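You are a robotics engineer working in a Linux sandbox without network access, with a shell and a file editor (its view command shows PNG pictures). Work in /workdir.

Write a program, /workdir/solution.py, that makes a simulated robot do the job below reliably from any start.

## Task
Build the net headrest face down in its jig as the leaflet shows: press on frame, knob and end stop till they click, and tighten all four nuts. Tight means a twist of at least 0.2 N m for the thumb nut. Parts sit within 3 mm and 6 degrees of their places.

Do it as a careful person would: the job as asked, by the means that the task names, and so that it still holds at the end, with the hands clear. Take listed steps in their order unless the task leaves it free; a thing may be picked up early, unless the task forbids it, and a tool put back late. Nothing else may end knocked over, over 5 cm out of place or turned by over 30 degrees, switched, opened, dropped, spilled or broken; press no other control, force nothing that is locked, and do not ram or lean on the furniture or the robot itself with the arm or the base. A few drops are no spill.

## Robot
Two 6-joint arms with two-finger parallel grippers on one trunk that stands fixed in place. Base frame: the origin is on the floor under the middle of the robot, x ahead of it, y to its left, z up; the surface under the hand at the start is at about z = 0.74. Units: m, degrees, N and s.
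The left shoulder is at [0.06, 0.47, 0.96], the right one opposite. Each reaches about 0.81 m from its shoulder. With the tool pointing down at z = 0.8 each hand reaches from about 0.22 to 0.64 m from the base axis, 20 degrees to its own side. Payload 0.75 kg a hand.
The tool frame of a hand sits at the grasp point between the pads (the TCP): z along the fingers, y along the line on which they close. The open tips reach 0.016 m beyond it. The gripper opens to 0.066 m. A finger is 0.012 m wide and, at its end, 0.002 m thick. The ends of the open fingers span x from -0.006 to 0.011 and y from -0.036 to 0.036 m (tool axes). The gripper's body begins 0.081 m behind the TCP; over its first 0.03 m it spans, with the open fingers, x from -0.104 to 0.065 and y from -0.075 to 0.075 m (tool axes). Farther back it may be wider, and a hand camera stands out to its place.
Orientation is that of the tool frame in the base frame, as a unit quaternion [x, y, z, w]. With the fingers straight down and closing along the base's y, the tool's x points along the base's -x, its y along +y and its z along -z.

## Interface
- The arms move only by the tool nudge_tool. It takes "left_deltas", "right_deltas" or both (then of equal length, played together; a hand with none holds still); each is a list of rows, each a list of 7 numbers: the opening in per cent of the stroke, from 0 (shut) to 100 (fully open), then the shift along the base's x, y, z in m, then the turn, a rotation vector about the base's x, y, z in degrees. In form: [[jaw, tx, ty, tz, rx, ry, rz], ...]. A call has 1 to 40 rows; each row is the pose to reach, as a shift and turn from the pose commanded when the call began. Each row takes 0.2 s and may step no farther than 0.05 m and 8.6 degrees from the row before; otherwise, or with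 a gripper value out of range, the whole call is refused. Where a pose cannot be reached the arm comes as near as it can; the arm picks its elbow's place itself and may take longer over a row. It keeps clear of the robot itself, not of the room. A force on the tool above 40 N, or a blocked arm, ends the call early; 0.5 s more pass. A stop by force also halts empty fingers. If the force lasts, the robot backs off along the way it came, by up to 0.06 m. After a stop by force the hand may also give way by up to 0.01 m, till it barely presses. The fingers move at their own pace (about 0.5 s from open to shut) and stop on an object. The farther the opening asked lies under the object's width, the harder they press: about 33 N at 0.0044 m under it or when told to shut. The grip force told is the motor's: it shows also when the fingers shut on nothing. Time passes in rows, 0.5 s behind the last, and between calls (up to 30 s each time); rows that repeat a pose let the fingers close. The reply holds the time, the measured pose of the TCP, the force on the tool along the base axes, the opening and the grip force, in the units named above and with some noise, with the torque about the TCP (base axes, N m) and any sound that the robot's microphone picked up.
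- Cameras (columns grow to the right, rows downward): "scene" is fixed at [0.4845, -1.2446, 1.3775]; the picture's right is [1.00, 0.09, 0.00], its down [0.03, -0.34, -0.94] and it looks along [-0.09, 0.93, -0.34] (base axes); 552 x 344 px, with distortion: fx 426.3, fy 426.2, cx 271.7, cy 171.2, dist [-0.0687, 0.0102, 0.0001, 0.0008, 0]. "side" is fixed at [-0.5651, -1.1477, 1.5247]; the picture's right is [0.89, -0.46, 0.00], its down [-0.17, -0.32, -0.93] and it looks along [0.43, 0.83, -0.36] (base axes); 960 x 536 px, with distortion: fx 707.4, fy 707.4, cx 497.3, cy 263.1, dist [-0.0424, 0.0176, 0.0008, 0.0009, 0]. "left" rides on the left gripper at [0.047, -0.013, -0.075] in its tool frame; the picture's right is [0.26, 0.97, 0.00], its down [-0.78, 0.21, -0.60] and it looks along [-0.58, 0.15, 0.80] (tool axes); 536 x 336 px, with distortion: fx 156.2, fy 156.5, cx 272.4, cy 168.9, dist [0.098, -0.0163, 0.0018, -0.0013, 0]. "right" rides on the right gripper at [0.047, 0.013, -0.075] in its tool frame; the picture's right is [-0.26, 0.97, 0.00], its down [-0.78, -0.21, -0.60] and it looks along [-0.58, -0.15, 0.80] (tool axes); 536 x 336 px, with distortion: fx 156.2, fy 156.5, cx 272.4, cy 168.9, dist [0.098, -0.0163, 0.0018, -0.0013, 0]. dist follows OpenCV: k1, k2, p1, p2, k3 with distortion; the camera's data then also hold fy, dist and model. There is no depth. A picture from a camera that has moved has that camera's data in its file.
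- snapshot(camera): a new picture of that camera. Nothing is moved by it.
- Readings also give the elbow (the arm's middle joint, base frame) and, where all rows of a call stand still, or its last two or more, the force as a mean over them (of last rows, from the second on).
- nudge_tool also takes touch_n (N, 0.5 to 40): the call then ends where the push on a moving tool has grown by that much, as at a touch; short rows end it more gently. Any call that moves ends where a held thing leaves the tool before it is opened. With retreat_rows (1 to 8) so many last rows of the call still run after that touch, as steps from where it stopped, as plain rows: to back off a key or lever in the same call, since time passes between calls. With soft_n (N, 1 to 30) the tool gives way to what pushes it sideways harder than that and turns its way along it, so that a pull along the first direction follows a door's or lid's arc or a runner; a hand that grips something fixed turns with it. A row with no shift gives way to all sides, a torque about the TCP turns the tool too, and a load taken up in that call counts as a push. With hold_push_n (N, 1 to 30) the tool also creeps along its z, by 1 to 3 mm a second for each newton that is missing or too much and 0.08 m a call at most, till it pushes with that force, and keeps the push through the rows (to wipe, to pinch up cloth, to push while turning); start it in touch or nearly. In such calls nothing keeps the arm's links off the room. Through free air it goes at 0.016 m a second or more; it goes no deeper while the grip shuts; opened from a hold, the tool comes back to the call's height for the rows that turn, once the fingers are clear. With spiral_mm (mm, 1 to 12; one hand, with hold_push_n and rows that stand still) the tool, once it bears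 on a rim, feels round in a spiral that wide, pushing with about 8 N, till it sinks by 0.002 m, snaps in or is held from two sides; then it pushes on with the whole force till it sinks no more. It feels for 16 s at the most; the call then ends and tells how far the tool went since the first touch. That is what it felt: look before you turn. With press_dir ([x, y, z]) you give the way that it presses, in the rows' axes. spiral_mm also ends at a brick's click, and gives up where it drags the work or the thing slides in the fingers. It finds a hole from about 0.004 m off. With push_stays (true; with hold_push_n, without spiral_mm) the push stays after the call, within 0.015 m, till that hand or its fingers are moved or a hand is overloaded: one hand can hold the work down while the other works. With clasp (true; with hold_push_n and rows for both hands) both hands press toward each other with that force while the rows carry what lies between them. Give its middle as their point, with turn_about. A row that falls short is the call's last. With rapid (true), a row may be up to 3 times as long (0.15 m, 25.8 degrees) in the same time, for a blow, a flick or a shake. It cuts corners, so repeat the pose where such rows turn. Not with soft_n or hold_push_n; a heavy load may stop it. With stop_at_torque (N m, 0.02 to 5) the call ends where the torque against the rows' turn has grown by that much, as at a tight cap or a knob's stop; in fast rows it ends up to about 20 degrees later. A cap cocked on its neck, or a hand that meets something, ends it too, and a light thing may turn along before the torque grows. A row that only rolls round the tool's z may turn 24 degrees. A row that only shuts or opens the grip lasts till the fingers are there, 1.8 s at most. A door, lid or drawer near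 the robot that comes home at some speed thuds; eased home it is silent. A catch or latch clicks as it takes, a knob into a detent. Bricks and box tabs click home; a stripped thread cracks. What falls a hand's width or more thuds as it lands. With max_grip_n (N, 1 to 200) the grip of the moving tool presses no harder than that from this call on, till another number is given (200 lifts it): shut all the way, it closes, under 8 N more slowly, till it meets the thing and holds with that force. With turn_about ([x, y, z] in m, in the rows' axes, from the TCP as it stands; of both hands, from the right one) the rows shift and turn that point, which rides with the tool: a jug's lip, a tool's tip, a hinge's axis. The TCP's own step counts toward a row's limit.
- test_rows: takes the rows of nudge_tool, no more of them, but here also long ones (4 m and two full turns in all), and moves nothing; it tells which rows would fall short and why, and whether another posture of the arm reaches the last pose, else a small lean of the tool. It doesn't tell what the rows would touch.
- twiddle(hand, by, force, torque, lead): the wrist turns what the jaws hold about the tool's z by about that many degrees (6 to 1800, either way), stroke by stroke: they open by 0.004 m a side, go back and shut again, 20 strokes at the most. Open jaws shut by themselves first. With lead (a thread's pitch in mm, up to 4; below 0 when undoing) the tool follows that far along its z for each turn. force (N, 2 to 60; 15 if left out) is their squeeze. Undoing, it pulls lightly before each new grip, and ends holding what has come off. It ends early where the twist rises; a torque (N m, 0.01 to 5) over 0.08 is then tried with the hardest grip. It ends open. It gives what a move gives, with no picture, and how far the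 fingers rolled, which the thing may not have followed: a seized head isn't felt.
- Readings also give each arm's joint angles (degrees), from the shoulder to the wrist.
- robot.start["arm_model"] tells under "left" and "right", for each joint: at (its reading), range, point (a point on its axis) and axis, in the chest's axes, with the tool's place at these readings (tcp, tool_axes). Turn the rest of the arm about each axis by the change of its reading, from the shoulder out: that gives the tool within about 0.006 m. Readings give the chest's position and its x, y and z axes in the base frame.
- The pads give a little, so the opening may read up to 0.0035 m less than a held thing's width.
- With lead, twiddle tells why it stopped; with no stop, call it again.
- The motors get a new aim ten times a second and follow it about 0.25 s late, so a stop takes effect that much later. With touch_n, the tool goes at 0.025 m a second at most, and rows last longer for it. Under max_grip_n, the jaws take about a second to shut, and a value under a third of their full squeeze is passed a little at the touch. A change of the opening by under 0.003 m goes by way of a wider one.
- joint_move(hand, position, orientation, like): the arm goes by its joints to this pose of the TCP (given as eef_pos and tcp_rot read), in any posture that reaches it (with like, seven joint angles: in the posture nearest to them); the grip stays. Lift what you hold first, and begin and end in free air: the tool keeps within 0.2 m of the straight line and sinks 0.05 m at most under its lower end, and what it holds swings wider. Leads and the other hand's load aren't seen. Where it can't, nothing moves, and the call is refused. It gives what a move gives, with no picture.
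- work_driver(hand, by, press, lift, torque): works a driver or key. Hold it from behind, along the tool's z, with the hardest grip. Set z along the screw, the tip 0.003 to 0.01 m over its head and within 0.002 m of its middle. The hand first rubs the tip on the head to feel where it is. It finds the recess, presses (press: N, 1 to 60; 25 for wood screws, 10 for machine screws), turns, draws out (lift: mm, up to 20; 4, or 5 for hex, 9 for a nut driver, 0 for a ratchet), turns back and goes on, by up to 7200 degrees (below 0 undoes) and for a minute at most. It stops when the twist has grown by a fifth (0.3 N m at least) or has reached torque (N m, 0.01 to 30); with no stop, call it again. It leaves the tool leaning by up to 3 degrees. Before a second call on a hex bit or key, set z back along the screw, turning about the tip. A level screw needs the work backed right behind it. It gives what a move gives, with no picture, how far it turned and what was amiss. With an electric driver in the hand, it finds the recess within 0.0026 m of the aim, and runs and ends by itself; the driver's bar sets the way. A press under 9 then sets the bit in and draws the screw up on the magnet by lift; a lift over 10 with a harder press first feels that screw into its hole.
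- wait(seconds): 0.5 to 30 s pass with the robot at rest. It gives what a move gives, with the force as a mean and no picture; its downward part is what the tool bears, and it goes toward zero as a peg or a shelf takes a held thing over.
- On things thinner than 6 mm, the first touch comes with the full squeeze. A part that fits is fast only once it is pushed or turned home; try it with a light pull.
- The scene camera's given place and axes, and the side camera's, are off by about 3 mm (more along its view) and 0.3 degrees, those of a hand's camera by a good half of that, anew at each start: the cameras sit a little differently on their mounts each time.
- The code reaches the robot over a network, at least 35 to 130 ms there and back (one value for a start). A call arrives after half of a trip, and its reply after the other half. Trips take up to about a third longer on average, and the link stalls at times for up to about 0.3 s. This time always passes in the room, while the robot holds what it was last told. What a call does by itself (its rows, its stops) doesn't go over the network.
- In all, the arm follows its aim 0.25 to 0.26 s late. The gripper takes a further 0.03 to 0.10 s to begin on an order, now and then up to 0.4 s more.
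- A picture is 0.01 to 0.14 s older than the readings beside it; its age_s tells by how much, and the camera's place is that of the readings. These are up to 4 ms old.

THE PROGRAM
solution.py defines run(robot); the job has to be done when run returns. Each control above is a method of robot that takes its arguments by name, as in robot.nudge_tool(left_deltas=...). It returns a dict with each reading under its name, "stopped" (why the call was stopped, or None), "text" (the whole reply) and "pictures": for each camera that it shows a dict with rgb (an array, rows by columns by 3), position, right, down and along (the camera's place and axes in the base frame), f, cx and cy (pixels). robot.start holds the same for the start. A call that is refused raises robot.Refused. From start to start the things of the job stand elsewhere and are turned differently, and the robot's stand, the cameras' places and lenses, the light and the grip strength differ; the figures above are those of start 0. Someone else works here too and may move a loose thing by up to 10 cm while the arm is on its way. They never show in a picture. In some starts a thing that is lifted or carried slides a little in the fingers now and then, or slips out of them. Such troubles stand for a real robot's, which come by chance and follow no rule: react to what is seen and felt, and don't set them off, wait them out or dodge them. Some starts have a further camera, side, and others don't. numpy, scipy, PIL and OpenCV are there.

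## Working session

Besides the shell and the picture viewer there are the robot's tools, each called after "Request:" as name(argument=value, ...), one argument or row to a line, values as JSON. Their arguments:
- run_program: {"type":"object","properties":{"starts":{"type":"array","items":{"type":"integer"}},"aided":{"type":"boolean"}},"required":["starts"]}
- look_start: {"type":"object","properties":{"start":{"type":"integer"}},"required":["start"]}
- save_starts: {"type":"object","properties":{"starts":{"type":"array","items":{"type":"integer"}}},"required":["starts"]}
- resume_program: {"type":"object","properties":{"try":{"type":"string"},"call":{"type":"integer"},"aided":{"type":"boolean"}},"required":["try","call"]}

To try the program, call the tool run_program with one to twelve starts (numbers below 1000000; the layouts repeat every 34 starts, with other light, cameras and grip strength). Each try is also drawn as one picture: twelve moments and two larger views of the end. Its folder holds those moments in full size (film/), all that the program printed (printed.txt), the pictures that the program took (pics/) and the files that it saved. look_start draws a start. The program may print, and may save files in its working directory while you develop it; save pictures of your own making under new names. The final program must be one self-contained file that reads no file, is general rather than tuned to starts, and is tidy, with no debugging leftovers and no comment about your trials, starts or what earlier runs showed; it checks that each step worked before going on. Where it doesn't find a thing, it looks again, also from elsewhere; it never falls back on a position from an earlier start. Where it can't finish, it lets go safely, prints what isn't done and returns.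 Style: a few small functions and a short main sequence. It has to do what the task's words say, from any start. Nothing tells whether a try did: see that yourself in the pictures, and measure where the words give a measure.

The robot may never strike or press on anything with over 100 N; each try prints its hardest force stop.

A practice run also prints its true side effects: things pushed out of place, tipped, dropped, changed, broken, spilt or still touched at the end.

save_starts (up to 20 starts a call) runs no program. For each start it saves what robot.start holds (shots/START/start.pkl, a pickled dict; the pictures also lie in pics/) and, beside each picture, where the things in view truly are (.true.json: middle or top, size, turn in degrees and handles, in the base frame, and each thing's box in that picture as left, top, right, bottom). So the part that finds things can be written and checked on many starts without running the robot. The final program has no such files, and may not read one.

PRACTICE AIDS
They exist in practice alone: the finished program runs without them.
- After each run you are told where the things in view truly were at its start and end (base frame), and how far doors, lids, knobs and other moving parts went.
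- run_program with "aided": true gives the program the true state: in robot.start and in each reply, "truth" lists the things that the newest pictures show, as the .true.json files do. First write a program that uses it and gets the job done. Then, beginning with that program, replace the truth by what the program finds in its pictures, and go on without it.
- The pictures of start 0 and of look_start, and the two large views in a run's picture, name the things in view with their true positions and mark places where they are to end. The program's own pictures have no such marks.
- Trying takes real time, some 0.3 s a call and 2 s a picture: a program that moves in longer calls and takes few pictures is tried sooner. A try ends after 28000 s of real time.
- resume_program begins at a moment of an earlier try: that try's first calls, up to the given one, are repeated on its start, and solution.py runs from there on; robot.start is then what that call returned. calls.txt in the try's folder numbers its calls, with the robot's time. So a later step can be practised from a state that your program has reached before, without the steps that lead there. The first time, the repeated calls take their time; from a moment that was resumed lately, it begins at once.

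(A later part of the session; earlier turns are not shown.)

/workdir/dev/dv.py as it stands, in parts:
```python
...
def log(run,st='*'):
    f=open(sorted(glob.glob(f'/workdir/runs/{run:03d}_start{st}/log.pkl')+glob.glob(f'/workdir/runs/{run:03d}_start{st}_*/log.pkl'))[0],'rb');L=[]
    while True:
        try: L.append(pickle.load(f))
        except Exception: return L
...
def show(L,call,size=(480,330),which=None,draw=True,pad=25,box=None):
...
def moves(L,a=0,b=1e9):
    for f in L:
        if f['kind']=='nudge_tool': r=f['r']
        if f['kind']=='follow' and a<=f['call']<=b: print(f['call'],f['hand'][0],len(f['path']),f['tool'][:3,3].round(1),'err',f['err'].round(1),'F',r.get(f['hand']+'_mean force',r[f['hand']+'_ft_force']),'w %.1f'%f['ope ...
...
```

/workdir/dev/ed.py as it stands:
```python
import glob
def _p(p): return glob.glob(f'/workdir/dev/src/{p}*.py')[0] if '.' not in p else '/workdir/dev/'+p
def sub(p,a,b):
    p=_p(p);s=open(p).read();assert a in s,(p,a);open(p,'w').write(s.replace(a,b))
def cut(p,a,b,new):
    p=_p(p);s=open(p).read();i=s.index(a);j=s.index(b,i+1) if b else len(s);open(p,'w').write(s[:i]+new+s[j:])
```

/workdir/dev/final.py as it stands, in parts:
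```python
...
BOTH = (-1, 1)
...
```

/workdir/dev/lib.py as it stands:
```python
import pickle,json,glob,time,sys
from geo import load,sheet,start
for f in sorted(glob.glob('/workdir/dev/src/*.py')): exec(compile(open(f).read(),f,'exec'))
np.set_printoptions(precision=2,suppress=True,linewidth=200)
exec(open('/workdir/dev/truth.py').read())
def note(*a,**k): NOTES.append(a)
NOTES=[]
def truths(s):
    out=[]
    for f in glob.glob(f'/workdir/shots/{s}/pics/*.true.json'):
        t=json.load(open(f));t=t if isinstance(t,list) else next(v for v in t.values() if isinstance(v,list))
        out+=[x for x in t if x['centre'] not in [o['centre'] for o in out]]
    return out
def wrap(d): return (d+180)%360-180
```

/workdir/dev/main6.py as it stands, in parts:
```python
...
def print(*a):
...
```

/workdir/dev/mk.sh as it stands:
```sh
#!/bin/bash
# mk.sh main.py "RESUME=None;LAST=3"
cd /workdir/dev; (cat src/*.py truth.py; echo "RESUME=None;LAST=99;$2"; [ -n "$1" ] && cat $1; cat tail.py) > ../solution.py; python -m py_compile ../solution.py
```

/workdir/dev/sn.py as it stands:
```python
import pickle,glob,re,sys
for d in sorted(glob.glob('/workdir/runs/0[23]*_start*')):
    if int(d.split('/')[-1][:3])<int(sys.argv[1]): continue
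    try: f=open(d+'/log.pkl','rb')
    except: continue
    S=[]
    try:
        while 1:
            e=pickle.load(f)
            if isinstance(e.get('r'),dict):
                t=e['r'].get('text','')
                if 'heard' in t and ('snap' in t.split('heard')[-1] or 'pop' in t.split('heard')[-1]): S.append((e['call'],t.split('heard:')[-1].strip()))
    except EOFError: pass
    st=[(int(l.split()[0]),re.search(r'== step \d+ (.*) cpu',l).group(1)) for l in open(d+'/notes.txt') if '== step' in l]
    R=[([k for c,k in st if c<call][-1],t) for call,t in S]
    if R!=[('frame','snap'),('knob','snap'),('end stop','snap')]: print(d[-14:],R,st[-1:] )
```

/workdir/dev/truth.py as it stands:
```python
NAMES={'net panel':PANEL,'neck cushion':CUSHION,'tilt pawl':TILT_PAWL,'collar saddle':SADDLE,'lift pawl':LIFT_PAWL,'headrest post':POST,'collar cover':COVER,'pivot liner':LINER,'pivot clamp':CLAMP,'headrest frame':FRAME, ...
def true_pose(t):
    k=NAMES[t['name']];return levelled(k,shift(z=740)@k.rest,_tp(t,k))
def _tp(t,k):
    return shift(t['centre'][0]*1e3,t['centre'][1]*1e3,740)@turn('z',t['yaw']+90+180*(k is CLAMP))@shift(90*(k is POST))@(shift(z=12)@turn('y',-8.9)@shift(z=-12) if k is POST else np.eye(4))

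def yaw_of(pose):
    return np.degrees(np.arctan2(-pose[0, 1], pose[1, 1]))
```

```bash
cd /workdir/dev; grep -n "plan lift" ../runs/034_start*/notes.txt | cut -c12-150; W=170 ./f.sh 34 152 268 299; W=170 ./f.sh 34 148 340 366; grep -n -A14 "^LIFT_PAWL\|^SADDLE" src/b_parts.py | head -60; cat st.py | head -50
```

```text
_start144/notes.txt:154:320 815s plan lift pawl right 1.46 [-32.9 0.0 20.5] [-0.0 0.0 164.0] [-149.8 0.0 64.3]
_start145/notes.txt:165:312 750s plan lift pawl right 2.47 [38.6 0.0 19.0] [-0.0 0.0 -148.0] [-149.8 0.0 64.3]
_start146/notes.txt:146:268 669s plan lift pawl right 1.51 [-31.2 0.0 19.7] [-0.0 0.0 172.0] [-149.8 0.0 64.3]
_start147/notes.txt:183:390 1040s plan lift pawl right 1.46 [35.7 0.0 19.4] [-0.0 0.0 -164.0] [-149.8 0.0 64.3]
_start148/notes.txt:193:343 768s plan lift pawl right 1.85 [35.7 0.0 19.4] [-0.0 0.0 -164.0] [-149.8 0.0 64.3]
_start148/notes.txt:259:445 976s plan lift pawl left 1.45 [-32.9 0.0 20.5] [-0.0 0.0 164.0] [-149.8 0.0 64.3]
_start149/notes.txt:160:299 760s plan lift pawl right 1.44 [-32.9 0.0 20.5] [-0.0 0.0 164.0] [-149.8 0.0 64.3]
_start150/notes.txt:151:322 865s plan lift pawl right 1.46 [35.7 0.0 19.4] [-0.0 0.0 -164.0] [-149.8 0.0 64.3]
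_start151/notes.txt:145:332 868s plan lift pawl right 1.42 [-31.2 0.0 19.7] [-0.0 0.0 172.0] [-149.8 0.0 64.3]
_start152/notes.txt:151:272 616s plan lift pawl right 1.46 [35.7 0.0 19.4] [-0.0 0.0 -164.0] [-149.8 0.0 64.3]
_start152/notes.txt:214:364 800s plan lift pawl right 1.51 [-32.9 0.0 20.5] [-0.0 0.0 164.0] [-149.8 0.0 64.3]
_start153/notes.txt:196:382 1004s plan lift pawl right 1.45 [-32.9 0.0 20.5] [-0.0 0.0 164.0] [-149.8 0.0 64.3]
_start154/notes.txt:178:346 830s plan lift pawl right 2.42 [38.6 0.0 19.0] [-0.0 0.0 -148.0] [-149.8 0.0 64.3]
_start155/notes.txt:145:273 652s plan lift pawl right 1.42 [-31.2 0.0 19.7] [-0.0 0.0 172.0] [-149.8 0.0 64.3]
269 613s held [-0.1 0.3 -0.0 0.2 -0.0 -0.1] 0.87 [-0.1 0.3 -0.0 0.3 -0.1 -0.1] 0.87
269 613s down [0.8 0.4 0.6 0.1 0.1 0.0] 0.00 0
272 616s rest [0.8 -0.1 0.4 0.1 0.1 0.1] 0.88
272 616s truth [-149.0 1.0 87.0] 180.00 0 [56.0 117.0]
272 616s == step 7 lift pawl cpu 64
272 616s plan lift pawl right 1.46 [35.7 0.0 19.4] [-0.0 0.0 -164.0] [-149.8 0.0 64.3]
274 625s seen [0.9 -0.1 0.4 0.0 0.0 0.1] 0.61
276 627s seen [0.2 0.8 0.0 0.1 0.0 0.0] 0.64
278 629s seen [0.2 -0.2 -0.1 0.0 0.0 0.1] 0.51
279 630s at grip [-1.5 -0.3 -0.8 -0.1 0.4 0.1]
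280 632s width 24.80 26.00 [-0.6 0.1 -1.0 -0.1 0.3 -0.3]
282 634s held [0.3 0.1 -0.8 -0.0 -0.9 -0.7] 0.82 [0.9 0.3 -2.0 0.1 -2.5 -0.9] 0.86
284 641s held [-0.7 0.4 0.7 0.6 0.5 -0.8] 0.69 [-1.0 0.4 1.3 0.6 1.4 -0.7] 0.70
286 643s held [-0.7 0.2 0.8 0.9 0.6 -0.6] 0.55 [-1.0 0.1 1.5 1.4 1.6 -0.3] 0.54
288 644s held [-0.7 1.0 0.7 0.0 0.7 -1.5] 0.70 [-1.0 0.9 1.4 0.1 1.7 -1.4] 0.70
289 647s in [0.0 0.0] [1.4 0.1 11.2 0.5 -0.0 -0.3] 12
291 648s held [-0.8 0.6 0.9 0.7 0.8 -1.0] 0.59 [-1.1 0.6 1.6 0.7 1.9 -0.9] 0.62
292 651s in [-0.3 0.3] [1.3 0.8 10.8 0.6 -0.2 -0.4] 12
294 652s held [-0.8 0.7 0.8 0.5 0.8 -1.1] 0.64 [-1.1 0.6 1.6 0.6 2.0 -0.9] 0.65
295 655s in [0.1 -0.6] [0.6 -0.3 7.1 0.1 -0.2 0.0] 12
297 656s held [-0.8 1.0 0.7 -0.1 0.9 -1.4] 0.66 [-1.1 0.9 1.4 -0.2 2.0 -1.3] 0.70
297 656s down [0.6 -0.3 7.0 -0.6 -0.4 0.0] 0.00 0
299 661s held [-0.5 1.2 0.2 -0.8 0.4 -1.8] 0.65 [-0.6 1.1 0.4 -1.4 0.6 -2.0] 0.66
299 661s down [1.1 -0.1 8.3 -1.0 0.3 0.6] 0.00 0
340 764s held [-0.1 -0.2 -0.2 0.5 -0.2 -0.0] 0.82 [-0.1 -0.2 -0.2 0.5 -0.2 -0.0] 0.82
340 764s down [0.4 0.3 0.8 0.3 0.2 0.1] 0.00 0
343 768s rest [1.0 0.3 0.5 0.5 0.7 0.0] 0.80
343 768s truth [-149.0 1.0 86.0] 0.00 0 [56.0 117.0]
343 768s == step 7 lift pawl cpu 87
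343 768s plan lift pawl right 1.85 [35.7 0.0 19.4] [-0.0 0.0 -164.0] [-149.8 0.0 64.3]
345 777s seen [-0.2 -0.6 0.5 0.0 0.1 0.2] 0.68
347 779s seen [0.1 -0.4 0.3 0.0 0.1 -0.1] 0.72
349 781s seen [-0.2 0.3 0.3 0.0 0.2 0.1] 0.78
350 783s at grip [1.0 2.5 1.0 0.4 -0.3 -0.1]
351 784s closer [-0.5 -0.5 -0.2 -0.0 0.1 -0.0]
352 786s width 25.10 26.00 [-0.1 -0.9 -0.2 -0.2 0.0 0.1]
354 788s held [-0.0 -0.4 0.3 -0.5 0.7 -0.0] 0.84 [1.4 0.1 -2.0 -0.6 -2.5 -0.6] 0.83
356 793s held [-0.2 -0.1 0.5 0.4 0.8 0.1] 0.70 [-0.4 -0.2 0.9 0.4 1.4 0.2] 0.71
358 795s held [-0.2 0.2 0.6 0.3 1.1 -0.2] 0.66 [-0.5 0.1 1.2 0.5 1.9 -0.0] 0.68
360 797s held [-0.3 0.4 0.8 0.4 1.2 -0.3] 0.78 [-0.5 0.3 1.4 0.5 2.1 -0.2] 0.81
361 799s in [0.0 0.0] [-0.2 -0.2 5.2 -0.2 0.2 0.2] 12
363 801s held [-0.2 0.6 0.5 -0.0 1.1 -0.6] 0.73 [-0.5 0.6 1.2 -0.0 2.1 -0.6] 0.73
363 801s down [0.1 -0.1 4.8 -0.3 -0.1 0.2] 0.00 0
365 805s held [-0.2 0.6 0.6 -0.0 1.0 -0.6] 0.73 [-0.6 0.5 1.3 0.0 2.4 -0.4] 0.75
365 805s down [0.1 -0.1 5.0 0.1 0.1 0.0] 0.00 0
109:SADDLE = Kind("saddle", Look(22, BLACK),
110-              [Solid(DARK, (0, 0, 43.8, 108, 6), (0, 8)),
111-               *[Solid(DARK, (0, y * j, 43.8, 24, radius), (8, top)) for j in BOTH
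112-                 for y, radius, top in ((42, 6, 36), (34.6, 0, 36), (20.3, 0, 20))],
113-               *[stud(0, 40 * j, 36, 61) for j in BOTH]],
114-              [(0, y * j, z, top, 90, 44, cost) for j in BOTH
115-               for y, z, top, cost in ((15, 8, 20, 0), (31, 21, 36, 0.7))]
116-              + [(0, 38.3 * j, 24, 36, 0, 31.4, 4) for j in BOTH],
117-              HALF_TURN)
118:LIFT_PAWL = Kind("lift pawl", Look(9, COBALT),
119-                 [Solid(BLUE, (0, 0, 60, 15.9, 0), (0, 11.3)),
120-                  *[Solid(BLUE, (30.55 * i, 0, 13.9, 25.8, 2.8), (0, 11.3)) for i in BOTH]],
121-                 [(0, 0, 5, 11.3, 0, 16, 1)] + [(31 * i, 0, 2.5, 11.3, 0, 26, 0) for i in BOTH], HALF_TURN,
122-                 tell=[mark(DARK, (23.9 * i, 0, 1.2, 14, 0), 0) for i in BOTH])
123-POST = Kind("post", Look(25, STEEL),
124-            [Solid(ANY, (-93.5, 0, 197.4, 44, 3), (30, 44.5, (46, 1.5))),
125-             Solid(ANY, disc(0, 12, 11.6), (-50, 50), frame=ACROSS),
126-             Solid(ANY, disc(0, 12, 24), (-22, 22), frame=ACROSS),
127-             Hull(ANY, [(x, 22 * j, z) for j in BOTH
128-                        for x, z in ((5.2, 44.5), (11.7, 14.5), (-10, 13), (-34, 30), (-34, 44.5))]),
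129-             *[Solid(SHADED, disc(x, 0, 8), (46, 52, (54, 1))) for x in (-50, -178)],
130-             *[mark(LIGHT, (x, 0, 1.8, 32, 0), 46) for x in (-65, -115, -165)]],
131-            [(x, 0, 32.5, 44.5, 0, 44, abs(x + 72) / 12) for x in (-72, -62, -50)],
132-            rest=turn("y", -8.9), beneath=[Solid(UNSEEN, (-95.5, 0, 195, 44, 5), (-46, 30))])
from dv import *
class _U(pickle.Unpickler):
    def persistent_load(s,i):
        return None if i=='robot' else SEATS[int(i[1:])] if i[0]=='S' else globals()[i[1:]] if i[0]=='C' else next(k for k in (JIG,*KINDS) if k.name==i[1:])
def state(run,st,call=1e9):
    F={int(f.split('_')[-1][:-4]):f for f in glob.glob(f'/workdir/runs/{run:03d}_start{st}/state_*.pkl')}
    return _U(open(F[max(c for c in F if c<=call)],'rb')).load()[0]
```

```bash
cd /workdir/dev; cat dv.py; sed -n 1,108p src/b_parts.py | head -120; sed -n 133,219p src/b_parts.py
```

```text
from lib import *
KN={k.name:k for k in (JIG,*KINDS)}
def log(run,st='*'):
    f=open(sorted(glob.glob(f'/workdir/runs/{run:03d}_start{st}/log.pkl')+glob.glob(f'/workdir/runs/{run:03d}_start{st}_*/log.pkl'))[0],'rb');L=[]
    while True:
        try: L.append(pickle.load(f))
        except Exception: return L
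def mkview(l):
    v=View(dict(rgb=cv2.imdecode(l['png'],1),f=l['focal'][0],fy=l['focal'][1],cx=l['centre'][0],cy=l['centre'][1],dist=l['lens']),l['pose']);v.free=cv2.imdecode(l['free'],0);v.l=l;return v
def B(b): return [(KN[n].shape,p) for n,p in b]
def show(L,call,size=(480,330),which=None,draw=True,pad=25,box=None):
    l=[l for l in L if l['kind']=='view' and l['call']<=call][-1];v=mkview(l);F=[f for f in L if f['kind']=='fit' and f['pic']==l['call']];P=[];txt=str(l['call'])
    for f in F:
        v.pose=f['pose'];P.append(v.project(v.outline(*[(s,f['move']@p) for s,p in B(f['bodies'])][0],B(f['others']))[:,:3]));txt+=' %s %.2f'%(f['bodies'][0][0].split()[-1],f['share'])
    lo,hi=np.zeros(2),np.array([536.,336])
    if which is not None and len(P)>which and len(P[which]): lo,hi=P[which].min(0)-pad,P[which].max(0)+pad
    if box: lo,hi=np.array(box[:2],float),np.array(box[2:],float)
    k=(np.array(size)/(hi-lo)).min();o=np.array(size)/2-k*(lo+hi)/2
    im=cv2.warpAffine((255*(v.rgb/255)**0.75).astype('u1'),np.array([[k,0,o[0]],[0,k,o[1]]]),size,flags=cv2.INTER_CUBIC)
    for p,c in zip(P*draw,itertools.cycle([(255,255,0),(0,255,0),(255,0,255),(0,255,255)])):
        for u in (p*k+o).round().astype(int)[::1 if k>1.5 else 2]: cv2.circle(im,tuple(map(int,u)),int(k>3),c,-1)
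    cv2.putText(im,txt,(3,15),0,0.5,(255,0,0),1);return im
def views(L,a=0,b=1e9): return [l['call'] for l in L if l['kind']=='view' and a<=l['call']<=b]
def fits(L,a=0,b=1e9,jig=False):
    for f in L:
        if f['kind']=='fit' and a<=f['call']<=b and (jig or f['by'][-1]!='look'):
            print(f['call'],f['bodies'][0][0],f['by'][-2],'%.2f'%f['share'],to_twist(inv(f['pivot'])@f['move']@f['pivot']).round(1))
def moves(L,a=0,b=1e9):
    for f in L:
        if f['kind']=='nudge_tool': r=f['r']
        if f['kind']=='follow' and a<=f['call']<=b: print(f['call'],f['hand'][0],len(f['path']),f['tool'][:3,3].round(1),'err',f['err'].round(1),'F',r.get(f['hand']+'_mean force',r[f['hand']+'_ft_force']),'w %.1f'%f['opening'])
def mosaic(V,z=12,g=None,k=1):
    g=level_grid(*TABLE_AXES,z) if g is None else g;tot=0;W=1e-6
    for view in V:
        rays, pixels = view.pose[:3, 3] - g, view.project(g)
        w = view.shows(pixels) * unit(rays)[..., 2] ** 6 * 270 ** 2 / (rays ** 2).sum(-1);tot=tot+view.colours(pixels)/view.table_colour*[130,150,170]*w[...,None];W=W+w
    return cv2.resize((tot/W[...,None]).clip(0,255).astype('u1')[::-1,::-1],None,fx=k,fy=k)
def old_colour(self):
    colours = self.rgb[self.free > 0]
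    red, green, blue = colours.T
    bluish = (blue - red > 0.04 * (blue + red + 20)) & (blue > green) & (red > 0.3 * np.percentile(red, 95))
    return np.median(colours[bluish] if bluish.any() else colours, axis=0)
_mk=mkview
def mkview(l,bodies=None):
    v=_mk(l)
    if bodies is None: v.table_colour=old_colour(v)
    else: v.balance(bodies)
    return v
# ---------------------------------------------------------------- the kit

# How a solid's side and top differ from what lies behind them in a picture.
WOOD, DARK, LIGHT, BLUE, RED, SHADED, WHITE, GREY, YELLOW, ANY, UNSEEN = range(11)
WARMER, YELLOWER, BLUER, REDDER = (1, 0, -1), (0.8, 0.4, -0.9), (-1, 0, 1), (1, -0.5, -0.5)
LIGHTER, DARKER, EITHER = (0.33,) * 3, (-0.33,) * 3, (0, 0, 0)
TINTS = np.array([(WARMER, WARMER), (DARKER, DARKER), (LIGHTER, LIGHTER), (BLUER, BLUER), (REDDER, REDDER),
                  (DARKER, LIGHTER), (EITHER, LIGHTER), (DARKER, EITHER), (YELLOWER, YELLOWER),
                  (EITHER, EITHER), (EITHER, EITHER)])

BOTH = (-1, 1)
ACROSS = turn("x", 90)
HALF_TURN, ROUND = (0, 180), tuple(range(0, 360, 20))


def disc(x, y, diameter):
    return x, y, diameter, diameter, diameter / 2


def mark(paint, rect, z):
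    """A flat patch on top of a part or, at a height of zero, on its underside."""
    return Solid(paint, rect, (z - 0.05,), frame=turn("y", 0 if z else 180))


def stud(x, y, foot, top):
    return Solid(ANY, disc(x, y, 5.6), (foot, top - 1.5, (top, 1)))


Look = collections.namedtuple("Look", "height tones marks", defaults=[()])
Look.__doc__ = """The height of what shows of a part from above, the ranges of its lightness, warmth and redness
against the table's, and points that are lighter than they would be with the part turned round."""
BLACK, STEEL = ((-9, -0.3), (0.02, 0.45), (-0.2, 0.3)), ((-0.5, 0.4), (0.07, 0.45), (-0.2, 0.3))
PALE = (-0.4, 9), (0.1, 0.45), (-0.2, 0.3)
COBALT, SPONGE = ((-0.8, 9), (-9, -0.12), (-9, 9)), ((-0.7, 9), (0.5, 1.05), (-9, -0.2))
ORANGE, SCARLET = ((-9, 9), (0.8, 9), (-0.3, 0.4)), ((-9, 9), (0.6, 9), (0.45, 9))


class Kind:
    """A kind of part, as it stands in the headrest, with its origin in the middle of its underside.

    grips are (x, y, height of the fingertips, top of the gripped faces, direction of closing, width, cost);
    twins are the turns that leave the part looking the same; rest is how it lies on the table, and rests are
    all the ways that it can: right way up, on a side and upside down. The hands keep out of what is beneath it,
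    tell holds faint edges by which its two faces can be told apart, and lean is the hand's tilt that shows it best.
    """

    def __init__(self, name, look, solids, grips, twins=(0,), count=1, rest=np.eye(4), beneath=(), tell=(), lean=-8):
        self.name, self.shape, self.grips = name, Shape(*solids), np.array(grips, float)
        self.look, self.twins, self.count, self.room = look, twins, count, Shape(*solids, *beneath)
        self.tell, self.lean = Shape(*tell) if tell else None, lean
        self.middle, points = (self.shape.low + self.shape.high) / 2, self.shape.edges[:, :3]
        points = points[np.unique(np.rint(points / 14), axis=0, return_index=True)[1]]
        self.balls, self.size = np.c_[points, np.full(len(points), 3.0)], self.shape.high - self.shape.low
        self.rest, sides = self.laid(rest), [self.laid(turn(axis, 90 * j)) for axis in "xy" for j in BOTH]
        sides = [side for side in sides[::min(len(twins), 4)] if abs(side[2, :3] @ self.size) < 60]
        self.rests = [self.rest], sides, [self.laid(turn("x", 180))]

    def laid(self, turned):
        """The pose of the part, so turned, on the table with its middle over the origin."""
        lowest = apply(turned, self.shape.edges[:, :3])[:, 2].min()
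        return shift(*-apply(turned, self.middle)[:2], -lowest) @ turned

    def lookalikes(self):
        """The quarter and half turns round its middle after which the part fills much the same room, twins aside."""
        turns = {}
        for angles in itertools.product(range(0, 360, 90), repeat=3):
            turned = np.rint(turn("x", angles[0]) @ turn("y", angles[1]) @ turn("z", angles[2]))
            heading = turned[:3, 0] if len(self.twins) == 1 else np.abs(turned[:3, 0]) * (self.twins != ROUND)
            if np.allclose(np.abs(turned[:3, :3]) @ self.size, self.size, rtol=0.2):
                turns.setdefault((*turned[:3, 2], *heading), shift(*self.middle) @ turned @ shift(*-self.middle))
        return list(turns.values())


JIG = Kind("jig", None,
           [Solid(WOOD, (0, 0, 155.2, 295.3, 8), (0, 9.6)),
            Solid(WOOD, (-124.75, 0, 129.5, 129.3, 8), (0, 9.6)),
            Solid(GREY, (-149.8, 0, 39.6, 103.7, 3), (9.6, 55.8)),
            *[Solid(WHITE, (65.9 * i, 70 * j, 9.1, 29.1, 3), (9.6, 16.6, (18.3, 1.3))) for i in BOTH for j in BOTH],
            *[Solid(WHITE, (0, 135.9 * j, 29.1, 9.1, 3), (9.6, 16.6, (18.3, 1.3))) for j in BOTH],
            *[Solid(ANY, disc(-149.8, 38 * j, 7.7), (55.8, 61.7, (64.5, 1.5))) for j in BOTH]], [])

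PANEL = Kind("net panel",
             Look(14, ((-9, -0.35), (-9, 0.45), (-9, 9)),
                  [(x, 83.5 * j, 13) for x in (-36, -28, -20, -12) for j in BOTH]),
             [Solid(DARK, (0, 0, 120, 260, 35.5), (0, 16), [(0, 0, 89.4, 229.3, 22.5)]),
              Solid(UNSEEN, (0, 0, 100, 240, 26), (-0.5, 3)),
              *[Solid(SHADED, disc(0, 122.2 * j, 6.5), (16, 21.3, (23.3, 1))) for j in BOTH],
              *[Solid(LIGHT, (-27.1, 83.5 * j, 35.6, 3.5, 0), (11, 13)) for j in BOTH],
              *[Solid(LIGHT, (-11.05, 75.4 * j, 3.5, 16.2, 0), (11, 13)) for j in BOTH]],
             [(52.4 * i, y, 5, 16, 90, 15.3, (y / 24) ** 2) for i in BOTH for y in range(-60, 61, 20)]
             + [(x, 122.3 * j, 10.5, 16, 0, 15.3, 12) for j in BOTH for x in (-12, 12)])
CUSHION = Kind("cushion", Look(18, SPONGE), [Solid(YELLOW, (0, 0, 28, 160, 4.2), (0, 18.1, (22, 3.9)))],
               [(0, y, 8, 18.5, 90, 28, abs(y) / 30) for y in (-50, -25, 0, 25, 50)], HALF_TURN)
FRAME = Kind("frame", Look(12, BLACK),
             [Solid(DARK, (0, 0, 123.2, 263.5, 38), (0, 14.3), [(18, 0, 52.3, 225, 18.4)]),
              *[Solid(SHADED, (x, y, dx + 5, dy + 5, 0), (14.3, 22.4), [(x, y, dx, dy, 0)])
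                for x, y, dx, dy in ((-42.1, 40.2, 25.2, 17.2), (-42.1, -40.2, 25.2, 17.2), (-21.3, 0, 15.2, 25.2))],
              *[Solid(SHADED, disc(-42.1, 64.3 * j, 17.4), (14.3, 31.7)) for j in BOTH],
              *[stud(-42.1, 64.3 * j, 31.7, 58) for j in BOTH]],
             [(-34.9, y, 3, 14.3, 90, 53.5, abs(y / 22) ** 3) for y in range(-60, 61, 15)]
             + [(-21.3, 0, 15.8, 22.4, 0, 30.2, 9)])
TILT_PAWL = Kind("tilt pawl", Look(10, ORANGE), [Solid(RED, (0, 0, 14, 24, 1.8), (0, 13.4))],
                 [(0, 0, 5, 13, 0, 24, 0), (0, 0, 5, 13, 90, 14, 0.3)], HALF_TURN,
                 tell=[mark(ANY, (2 * i, 0, 2, 18, 0), 13.4) for i in BOTH])
LINER = Kind("liner", Look(12, PALE),
             [Solid(WHITE, (0, 7.9, 24, 15.8, 0), (-8.1, 8.1), [disc(0, 16, 12.8)], ACROSS),
              *[mark(LIGHT, (9.2 * i, 0, 5.4, 16, 0.5), 15.8) for i in BOTH]],
             [(0, 0, 5.5, 15.6, 90, 24, 0), (0, 0, 4.5, 11, 0, 16, 1.5)], HALF_TURN, 2)
CLAMP = Kind("clamp", Look(11, PALE, [(x, y, 13) for x in BOTH for y in (-13, -11)]),
             [Solid(ANY, (0, 0, 26, 45, 5), (0, 11, (13, 1.4))), *[mark(ANY, (0, 0, 23, 42, 3.5), 13)] * 2,
              *[mark(DARK, disc(0, 11.8, 6.5), z) for z in (0, 13)] * 4],
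             [(0, 7, 2.5, 11.5, 90, 26, 0), (0, 0, 2.5, 11.5, 0, 45, 1)]
             + [(0, 15 * j, 3.5, 11.5, 90, 26, 3) for j in BOTH], count=2, tell=[mark(ANY, (0, -9, 12, 18, 0), 0)])
COVER = Kind("cover", Look(9, BLACK),
             [Solid(DARK, (0, 0, 44.2, 108, 6), (0, 9.2, (11.9, 2.7))),
              *[mark(DARK, disc(0, 40 * j, 7), 11.9) for j in BOTH]],
             [(0, y, 2.5, 9.5, 90, 44, abs(y) / 25) for y in (-25, 0, 25)], HALF_TURN)
NUT = Kind("thumb nut", Look(11, COBALT),
           [Solid(BLUE, disc(0, 0, 25.1), ((0, 2), 3, 12.5, (14, 1.5))),
            *[mark(WOOD, disc(0, 0, 9.8), z) for z in (0, 14)]],
           [(0, 0, 3.5, 12.5, 0, 26, 0)], ROUND, 4, tell=[mark(LIGHT, disc(0, 0, 17), 0)])
END_STOP = Kind("end stop", Look(11, SCARLET), [Solid(RED, disc(0, 0, 22), (0, 12.3, (13.8, 1.5)))],
                [(0, 0, 3.5, 12.3, 0, 22, 0)], ROUND, tell=[mark(DARK, disc(0, 0, 8.2), 0)], lean=8)
KNOB = Kind("knob", Look(25, PALE),
            [Solid(ANY, disc(0, 0, 19.5), (0, 20)), Solid(ANY, disc(0, 0, 27.5), (20, 25.8, (28, 2.2)))],
            [(0, 0, 17, 25.8, 0, 28, 0)], ROUND, lean=20)
KINDS = (PANEL, FRAME, POST, SADDLE, COVER, CUSHION, LIFT_PAWL, TILT_PAWL, END_STOP, NUT, CLAMP, KNOB, LINER)


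class Seat:
    """Where a part goes on its base, how far above that it first meets its guides and where it is let go.

    snaps are the pushes, in newtons, to try on a part that has to click, and spots where a finger can press on it.
    """

    def __init__(self, kind, base, pose, entry, sunk=0.0, snaps=(), spots=()):
        self.kind, self.base, self.pose, self.entry, self.sunk = kind, base, pose, entry, sunk
        self.snaps, self.spots = snaps, spots

    def place(self):
        """The part's pose in the finished headrest."""
        return self.pose if self.base is JIG else seat_of(self.base).place() @ self.pose


def seat_of(kind):
    return next(seat for seat in SEATS if seat.kind is kind)


SEATS = [Seat(PANEL, JIG, shift(0, 0, 10), 9),
         Seat(CUSHION, PANEL, shift(-28.7, 0, 2.3), 13.7, 6),
         Seat(FRAME, PANEL, shift(0, 0, 16), 9, snaps=(4, 9, 15),
              spots=((-47, 0, 14.3), (-30, 95, 14.3), (-30, -95, 14.3))),
         Seat(TILT_PAWL, FRAME, shift(-21.3, 0, 17.3), 5.2, 1.8),
         *[Seat(LINER, FRAME, shift(-42.1, 40.1 * j, 17.3), 5.2, 1.8) for j in BOTH],
         Seat(SADDLE, JIG, shift(-149.8, 0, 56.3), 7.5),
         Seat(LIFT_PAWL, SADDLE, shift(0, 0, 8), 12),
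         Seat(POST, FRAME, shift(-42.1, 0, 20.2), 16),
         *[Seat(CLAMP, FRAME, shift(-42.1, 52.3 * j, 33) @ turn("z", 90 - 90 * j), 25) for j in BOTH],
         Seat(COVER, SADDLE, shift(0, 0, 36.7), 24.3),
         *[Seat(NUT, FRAME, shift(-42.1, 64.3 * j, 46), 12, 5) for j in BOTH],
         *[Seat(NUT, SADDLE, shift(0, 40 * j, 49), 12, 5) for j in BOTH],
         Seat(KNOB, POST, shift(-50, 0, 46), 8, snaps=(2, 4, 7), spots=[(0, 0, 28)]),
         Seat(END_STOP, POST, shift(-178, 0, 46), 8, snaps=(2, 4, 6), spots=[(0, 0, 13.8)])]

# The part of the table that the post will overhang.
OVERHANG = Shape(Solid(UNSEEN, (-195, 0, 130, 130, 30), (0, 30)))

# Room to keep out of: round the leaflet (from the middle of its lower edge) and the robot's stand (base frame).
LEAFLET = Shape(Hull(UNSEEN, [(x, 225 * j, z) for j in BOTH for x, z in ((-6, 0), (88, 270), (250, 0), (250, 270))]))
STAND = Shape(Solid(UNSEEN, (0, 0, 350, 1500, 0), (700, 843)),
              *[Solid(UNSEEN, disc(60, 470 * j, 170), (840, 980)) for j in BOTH])

# One finger and its knuckle in the tool's frame, with y counted from the fingertip's inner face.
FINGER = np.array([(8.9, 0, 16), (0, 0, 16), (9, 1.2, 16), (0, 1.2, 16),
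                   (21, 4, -40), (20.7, 24.5, -40), (-19, 4.5, -45), (-19, 25, -45)])
KNUCKLE = np.array([(x, y, z) for y in (5, 33) for x, z in
                    ((22, -39), (28.5, -48), (29.5, -54), (20, -66), (-19, -45), (-19, -85), (10, -85))])
PAD, TIPS = (1.5, 0, 12.0), np.array([(-5.5, 0, 16), (9.5, 0, 16)])


def gripper_balls(opening):
    """Balls (x, y, z, radius) that fill the fingers and the hand."""
    balls = [(x, y, -96, 15) for x in (-8, 10) for y in range(-60, 61, 20)]
    balls += [(54, 12, -84, 13), (54, -12, -84, 13), (35, 0, -94, 13), (-80, 0, -120, 22), (-50, 0, -120, 25),
              (0, 0, -125, 32), (0, 0, -160, 30), (0, 0, -200, 35)]
    balls += [(x, y, z, 8) for x, z in ((-98, -103), (-104, -115)) for y in (-15, 0, 15)]
    for back in (0.8, 4, 8, 13, 19, 26, 35, 45, 56, 70, 86):
        inner, outer = min(0.08 * back, 5), min(1.5 + 0.45 * back, 33)
        radius = (outer - inner) / 2
        low, high = np.clip(-0.5 - 0.31 * back, -19, -5.5) + radius, min(9 + 0.24 * back, 29) - radius
        balls += [(x, j * (opening / 2 + inner + radius), 16 - back, radius)
                  for x in np.linspace(low, high, 3) for j in BOTH]
    return np.array(balls, float)
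```

```bash
cd /workdir/dev; python - <<'P'
from dv import *
L=log(34,152);M=log(34,148)
a=[show(L,297,(620,420),box=(130,60,420,300)),show(L,297,(620,420),draw=False,box=(130,60,420,300))]
b=[show(M,363,(620,420),box=(130,60,420,300)),show(M,363,(620,420),draw=False,box=(130,60,420,300))]
cv2.imwrite('m.png',np.vstack([np.hstack(a),np.hstack(b)])[...,::-1])
for LL,cs in((L,(297,299,307,343)),(M,(360,363,365,370,372))):
  S=[l for l in LL if l['kind']=='survey'];J=np.r_[np.array([t for t in S[0]['truth'] if t['name']=='headrest post'][0]['centre'][:2])*1e3+[47,395],740]
  for l in LL:
    if l['kind']=='snapshot' and l['call'] in cs:
      print(l['call'],[(t['name'],(np.array(t['centre'])*1e3-J).round(0).tolist(),t['yaw'],t['tilt']) for t in l['r']['truth'] if t['name'] in('lift pawl','collar saddle')])
moves(L,285,300);moves(M,355,372)
P
```

```text
297 [('collar saddle', [-149.0, 1.0, 86.0], 90.0, 0), ('lift pawl', [-149.0, 1.0, 77.0], 89.0, 1)]
299 [('collar saddle', [-149.0, 1.0, 87.0], 89.0, 1), ('lift pawl', [-148.0, 1.0, 79.0], 89.0, 1)]
307 [('collar saddle', [-150.0, 1.0, 86.0], 89.0, 0), ('lift pawl', [-149.0, 1.0, 78.0], 89.0, 1)]
343 [('collar saddle', [-150.0, 1.0, 87.0], 89.0, 0), ('lift pawl', [-149.0, 1.0, 77.0], 89.0, 1)]
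360 [('collar saddle', [-149.0, 0.0, 87.0], -90.0, 0), ('lift pawl', [-149.0, 0.0, 81.0], 90.0, 1)]
363 [('collar saddle', [-149.0, 1.0, 86.0], -90.0, 0), ('lift pawl', [-149.0, 1.0, 75.0], 90.0, 1)]
365 [('collar saddle', [-149.0, 1.0, 87.0], -90.0, 0), ('lift pawl', [-149.0, 1.0, 75.0], 89.0, 1)]
370 [('collar saddle', [-150.0, 1.0, 86.0], -91.0, 0), ('lift pawl', [-149.0, 1.0, 76.0], 89.0, 0)]
372 [('collar saddle', [-148.0, 1.0, 89.0], -91.0, 3), ('lift pawl', [-148.0, 1.0, 79.0], 89.0, 1)]
285 r 2 [-183.6   -0.1  107.3] err [ 0.6 -0.7 -0.2  0.   0.  -0.1] F [-4.3, -13.2, -0.7] w 24.8
287 r 2 [-182.6    1.    99.4] err [ 1.6  0.3 -0.2  0.1 -0.2 -0.2] F [0.9, 2.2, 2.2] w 24.8
289 r 4 [-182.7    1.5   95.1] err [ 1.4  0.1  6.2  0.5 -0.  -0.3] F [-1.9, -2.4, -2.4] w 24.8
290 r 3 [-183.9    0.2   97.8] err [ 0.5 -1.4 -1.9 -0.4  0.2 -0.1] F [-3.6, -9.9, 0.7] w 24.8
292 r 3 [-183.     1.8   94.9] err [ 1.5  0.6  5.7  0.6 -0.2 -0.4] F [-3.6, -8.0, 5.4] w 24.8
293 r 3 [-184.1    0.7   99.6] err [ 0.1  0.4 -0.4  0.2 -0.  -0.2] F [1.2, 2.4, 2.5] w 24.8
295 r 4 [-183.4    0.9   90.8] err [ 0.5  0.3  2.   0.1 -0.2  0. ] F [0.1, 1.8, 5.5] w 24.8
296 r 3 [-183.2    1.1   90.6] err [ 0.2  0.2 10.8  0.1 -0.3 -0.2] F [-2.8, -2.8, 15.7] w 24.8
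298 r 13 [-182.9    1.6   92.3] err [ 0.8  1.3 14.1  0.7 -0.2 -0.5] F [-7.7, -19.4, -1.0] w 24.8
300 r 3 [-184.7    0.9   96.6] err [-1.2 -1.  -3.  -0.5  0.2  0.1] F [-5.3, -14.5, -0.4] w 24.8
355 r 19 [-185.5    1.2  130.5] err [-1.   1.7  5.9  0.5 -0.3 -0. ] F [-6.4, -13.6, -1.5] w 25.1
357 r 3 [-183.9    2.1  107.1] err [-0.3  1.7 -1.1  0.2 -0.2  0.1] F [2.2, 3.3, 1.9] w 25.1
359 r 2 [-183.8   -0.5   95.5] err [-0.2 -1.1 -5.  -0.3  0.3  0.3] F [2.0, 5.4, 1.8] w 25.1
361 r 2 [-183.7    0.2   90.4] err [-0.1 -0.3  0.4 -0.2  0.2  0.2] F [-0.4, -2.5, 2.4] w 25.1
362 r 3 [-183.5    1.3   89.6] err [ 0.2  1.   8.6  0.2 -0.2  0.1] F [-2.5, -4.0, 10.4] w 25.1
364 r 13 [-183.5    1.2   90. ] err [ 0.5  1.5 10.7  0.8 -0.2 -0.2] F [0.8, 3.6, -0.5] w 25.1
366 r 4 [-184.1   -0.4   96.8] err [-0.2 -1.2 -3.9 -0.5  0.2 -0. ] F [-7.1, -14.3, -0.4] w 25.1
368 r 3 [-183.9    0.6   92.7] err [0.2 0.1 2.7 0.1 0.1 0.2] F [6.1, 12.4, -2.9] w 25.1
369 r 3 [-183.2    1.2   89.7] err [ 0.7  0.6  8.7  0.5 -0.7  0.2] F [1.8, 6.4, 13.3] w 25.1
371 r 13 [-181.8    1.5   93.9] err [ 2.4  1.4 14.7  0.8 -0.3 -0.5] F [-6.8, -16.0, -2.0] w 25.1
```

View /workdir/dev/m.png

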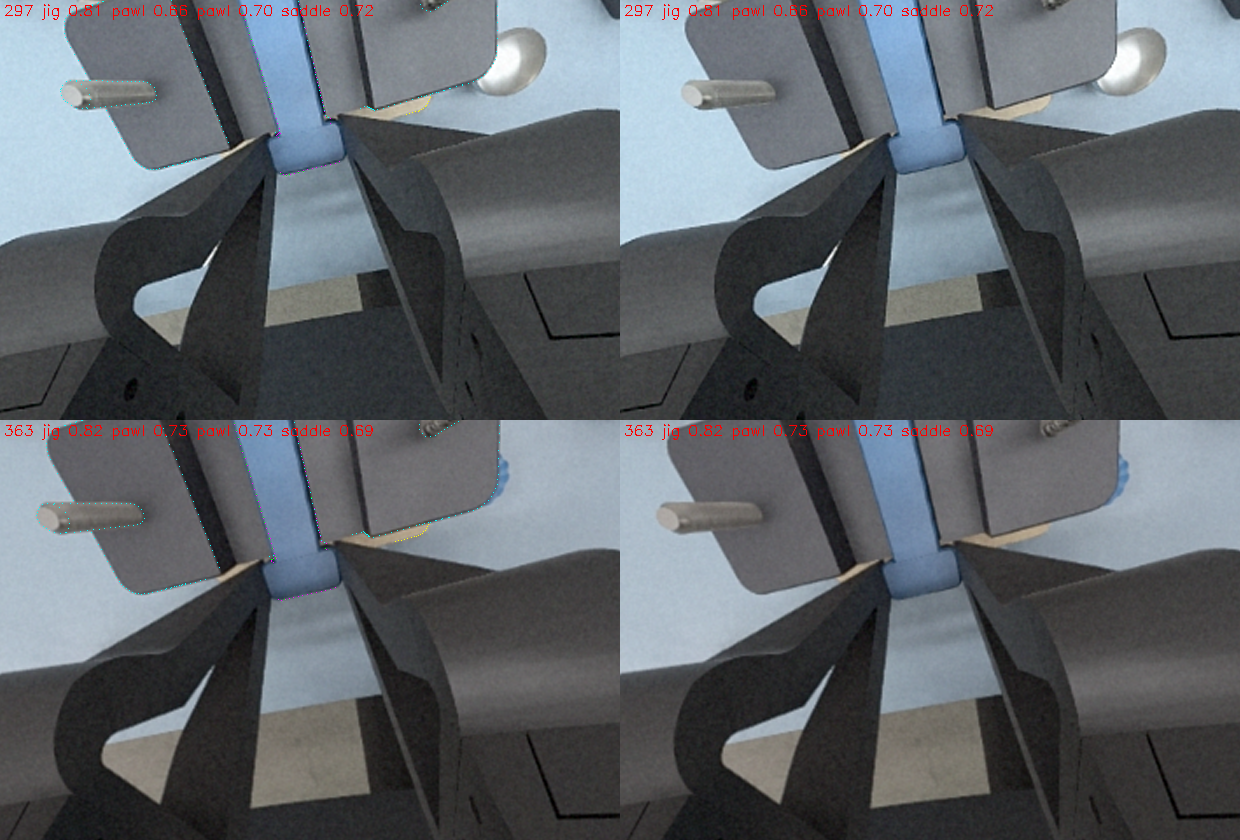

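```bash
cd /workdir/dev; python - <<'P'
from ed import *
sub('b_parts',"[(31 * i, 0, 2.5, 11.3, 0, 26, 0) for i in BOTH]","[(33.5 * i, 0, 2.5, 11.3, 0, 26, 0) for i in BOTH]")
P
python sn.py 25 | cut -c1-220; grep -n "== step" ../runs/034_start153/notes.txt | tail -8; python - <<'P'
from dv import *
L=log(34,153)
moves(L,696,716)
for l in L:
    if l['kind']=='nudge_tool' and 704<=l['call']<=712 or l['call'] in(759,760) and l['kind']=='nudge_tool':
        r=l['r'];print(l['call'],np.round(r['left_eef_pos'],4),r['left_ft_force'],r['left_wrist_torque'],r['left_width'],np.round(l['args']['left_deltas'][-1],4))
moves(L,756,762)
P
```

```text
ns/025_start40 [] []
ns/025_start43 [('frame', 'snap'), ('thumb nut', 'pop'), ('thumb nut', 'snap'), ('end stop', 'snap'), ('knob', 'snap')] [(952, 'knob')]
ns/025_start46 [] []
ns/025_start47 [] [(149, 'frame')]
ns/025_start48 [('frame', 'snap'), ('end stop', 'snap')] [(1040, 'knob')]
ns/025_start51 [('frame', 'snap'), ('end stop', 'snap'), ('knob', 'snap')] [(896, 'knob')]
ns/025_start53 [('frame', 'snap'), ('end stop', 'snap\nstops so far: 1, the hardest at 40 N'), ('knob', 'snap\nstops so far: 1, the hardest at 40 N')] [(901, 'knob')]
ns/025_start54 [('frame', 'snap'), ('end stop', 'snap'), ('knob', 'snap')] [(862, 'knob')]
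ns/026_start55 [('frame', 'snap')] [(1850, 'thumb nut')]
ns/026_start57 [('frame', 'snap')] [(855, 'thumb nut')]
ns/026_start62 [] [(166, 'net panel')]
ns/026_start64 [('frame', 'snap')] [(195, 'tilt pawl')]
ns/026_start65 [('frame', 'snap')] [(603, 'thumb nut')]
ns/026_start70 [('frame', 'snap\nstops so far: 6, the hardest at 40 N'), ('knob', 'snap\nstops so far: 6, the hardest at 40 N'), ('end stop', 'snap\nstops so far: 6, the hardest at 40 N')] [(1385, 'end stop')]
ns/027_start67 [('frame', 'snap')] [(332, 'liner')]
ns/029_start69 [('frame', 'snap')] [(1005, 'thumb nut')]
ns/029_start76 [('frame', 'snap'), ('thumb nut', 'pop'), ('thumb nut', 'snap'), ('knob', 'snap'), ('end stop', 'snap')] [(1302, 'end stop')]
s/030_start104 [('tilt pawl', 'snap'), ('knob', 'snap'), ('end stop', 'snap')] [(1431, 'end stop')]
s/031_start130 [('frame', 'snap')] [(764, 'thumb nut')]
s/031_start138 [('frame', 'snap')] [(828, 'thumb nut')]
s/031_start143 [('frame', 'snap')] [(1191, 'clamp')]
s/034_start153 [('frame', 'snap'), ('thumb nut', 'pop'), ('thumb nut', 'snap'), ('knob', 'snap'), ('end stop', 'snap')] [(1022, 'end stop')]
266:502 1242s == step 10 clamp cpu 148
285:527 1279s == step 11 cover cpu 150
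301:552 1330s == step 12 thumb nut cpu 154
348:680 1653s == step 13 thumb nut cpu 161
395:801 1965s == step 14 thumb nut cpu 167
436:905 2248s == step 15 thumb nut cpu 174
472:993 2519s == step 16 knob cpu 181
493:1022 2576s == step 17 end stop cpu 185
696 l 2 [-44.1  68.1 106.4] err [-0.2  0.1  0.5 -0.2  0.1 -0. ] F [1.9, -1.4, 2.7] w 24.6
698 l 4 [-43.7  68.1  96.5] err [-0.   0.   0.8  0.1  0.1  0.1] F [-1.0, 1.1, 5.7] w 24.6
699 l 1 [-43.5  68.1  96.3] err [ 0.1  0.   1.3 -0.   0.1  0.1] F [10.7, -7.2, -0.7] w 24.6
702 l 5 [-43.2  68.3 134.4] err [-0.   0.4 -2.   0.2  0.1 -0. ] F [1.3, -2.2, -4.8] w 32.6
704 l 16 [-45.3  64.7 126.6] err [ 0.2  1.3 -1.4  0.3  0.3  0. ] F [-1.8, 2.4, 3.1] w 36.6
706 l 5 [-44.9  63.9  99.5] err [-0.2  0.1 -0.2  0.   0.2  0.2] F [1.4, -1.2, 3.4] w 36.6
708 l 28 [-42.2  68.5  97.7] err [ 1.8 -2.   8.3 -0.5 -0.7  0. ] F [-13.1, 8.4, 6.8] w 24.5
710 l 15 [-44.5  64.4  99. ] err [ 0.2  0.7 -0.4 -0.2 -0.1 -0.1] F [-10.6, 11.7, -0.5] w 36.5
712 l 29 [-42.4  67.   98.9] err [ 1.6 -3.4  9.8 -0.8 -0.7  0.3] F [-11.4, 7.6, 6.4] w 24.6
714 l 16 [-45.2  64.3  99.1] err [-0.5  0.5 -0.  -0.2  0.1 -0.1] F [-10.2, 11.7, 1.1] w 36.6
716 l 28 [-42.1  67.1  98.9] err [ 1.9 -3.4 10.  -0.7 -0.8 -0.1] F [-11.6, 7.0, 7.2] w 24.5
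704 [0.54 0.09 0.87] [-1.8, 2.4, 3.1] [0.06, 0.19, 0.08] 0.0366 [ 55.81  -0.    -0.    -0.03  46.18 -12.86 -98.52]
706 [0.54 0.09 0.84] [1.4, -1.2, 3.4] [0.08, 0.17, 0.07] 0.0366 [55.81  0.   -0.   -0.03 -0.07 -0.16 -0.16]
707 [0.54 0.09 0.84] [3.3, -4.1, 5.1] [-0.06, 0.06, 0.02] 0.0245 [ 0.  0.  0.  0. -0. -0. -0.]
708 [0.54 0.09 0.83] [-13.1, 8.4, 6.8] [-0.11, -0.35, 0.09] 0.0245 [   0.     -0.      0.01   -0.01   -0.      7.77 -106.81]
709 [0.54 0.09 0.83] [4.6, -2.6, -2.5] [0.05, 0.13, -0.04] 0.0365 [55.81  0.   -0.    0.02 -0.83 -1.37  0.01]
710 [0.54 0.09 0.84] [-10.6, 11.7, -0.5] [-0.21, -0.04, -0.07] 0.0365 [ 55.81   0.    -0.     0.    -1.26  -6.05 106.83]
711 [0.54 0.09 0.84] [-10.8, 11.2, 0.9] [-0.28, -0.02, -0.08] 0.0246 [ 0.  0.  0.  0.  0. -0. -0.]
712 [0.54 0.09 0.83] [-11.4, 7.6, 6.4] [-0.02, -0.2, 0.13] 0.0246 [   0.     -0.      0.01   -0.02    0.53    7.85 -107.  ]
759 [0.54 0.09 0.84] [2.7, -3.1, 3.5] [0.1, 0.27, 0.06] 0.0243 [ 0.  0.  0.  0.  0. -0.  0.]
760 [0.54 0.09 0.83] [-11.6, 7.0, 2.0] [0.04, -0.16, 0.11] 0.0243 [   0.     -0.      0.     -0.01    1.05    6.76 -106.8 ]
756 l 15 [-42.1  67.3  96.2] err [-0.8 -0.9  1.1 -0.1 -0.1  0.7] F [-11.2, 6.8, 1.3] w 24.6
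758 l 15 [-44.9  63.8  96.2] err [-0.2  0.1  0.3 -0.1  0.1 -0. ] F [-9.2, 11.4, 0.6] w 36.6
760 l 14 [-41.3  67.5  96. ] err [-0.  -0.7  1.1 -0.1 -0.2  0.5] F [-11.6, 7.0, 2.0] w 24.3
762 l 15 [-45.   63.6  95.8] err [-0.3 -0.1  0.2 -0.  -0.  -0.2] F [-10.9, 11.1, -0.1] w 36.5
```

```bash
cd /workdir/dev; ./mk.sh main6.py "TIGHT=1;AIDED=0;MODES={}"; timeout 550 python mock.py 3 2>&1 | tail -4
```

```text
814 1745s ALL DONE
mock 3 done at 1752 s, cpu 71
```

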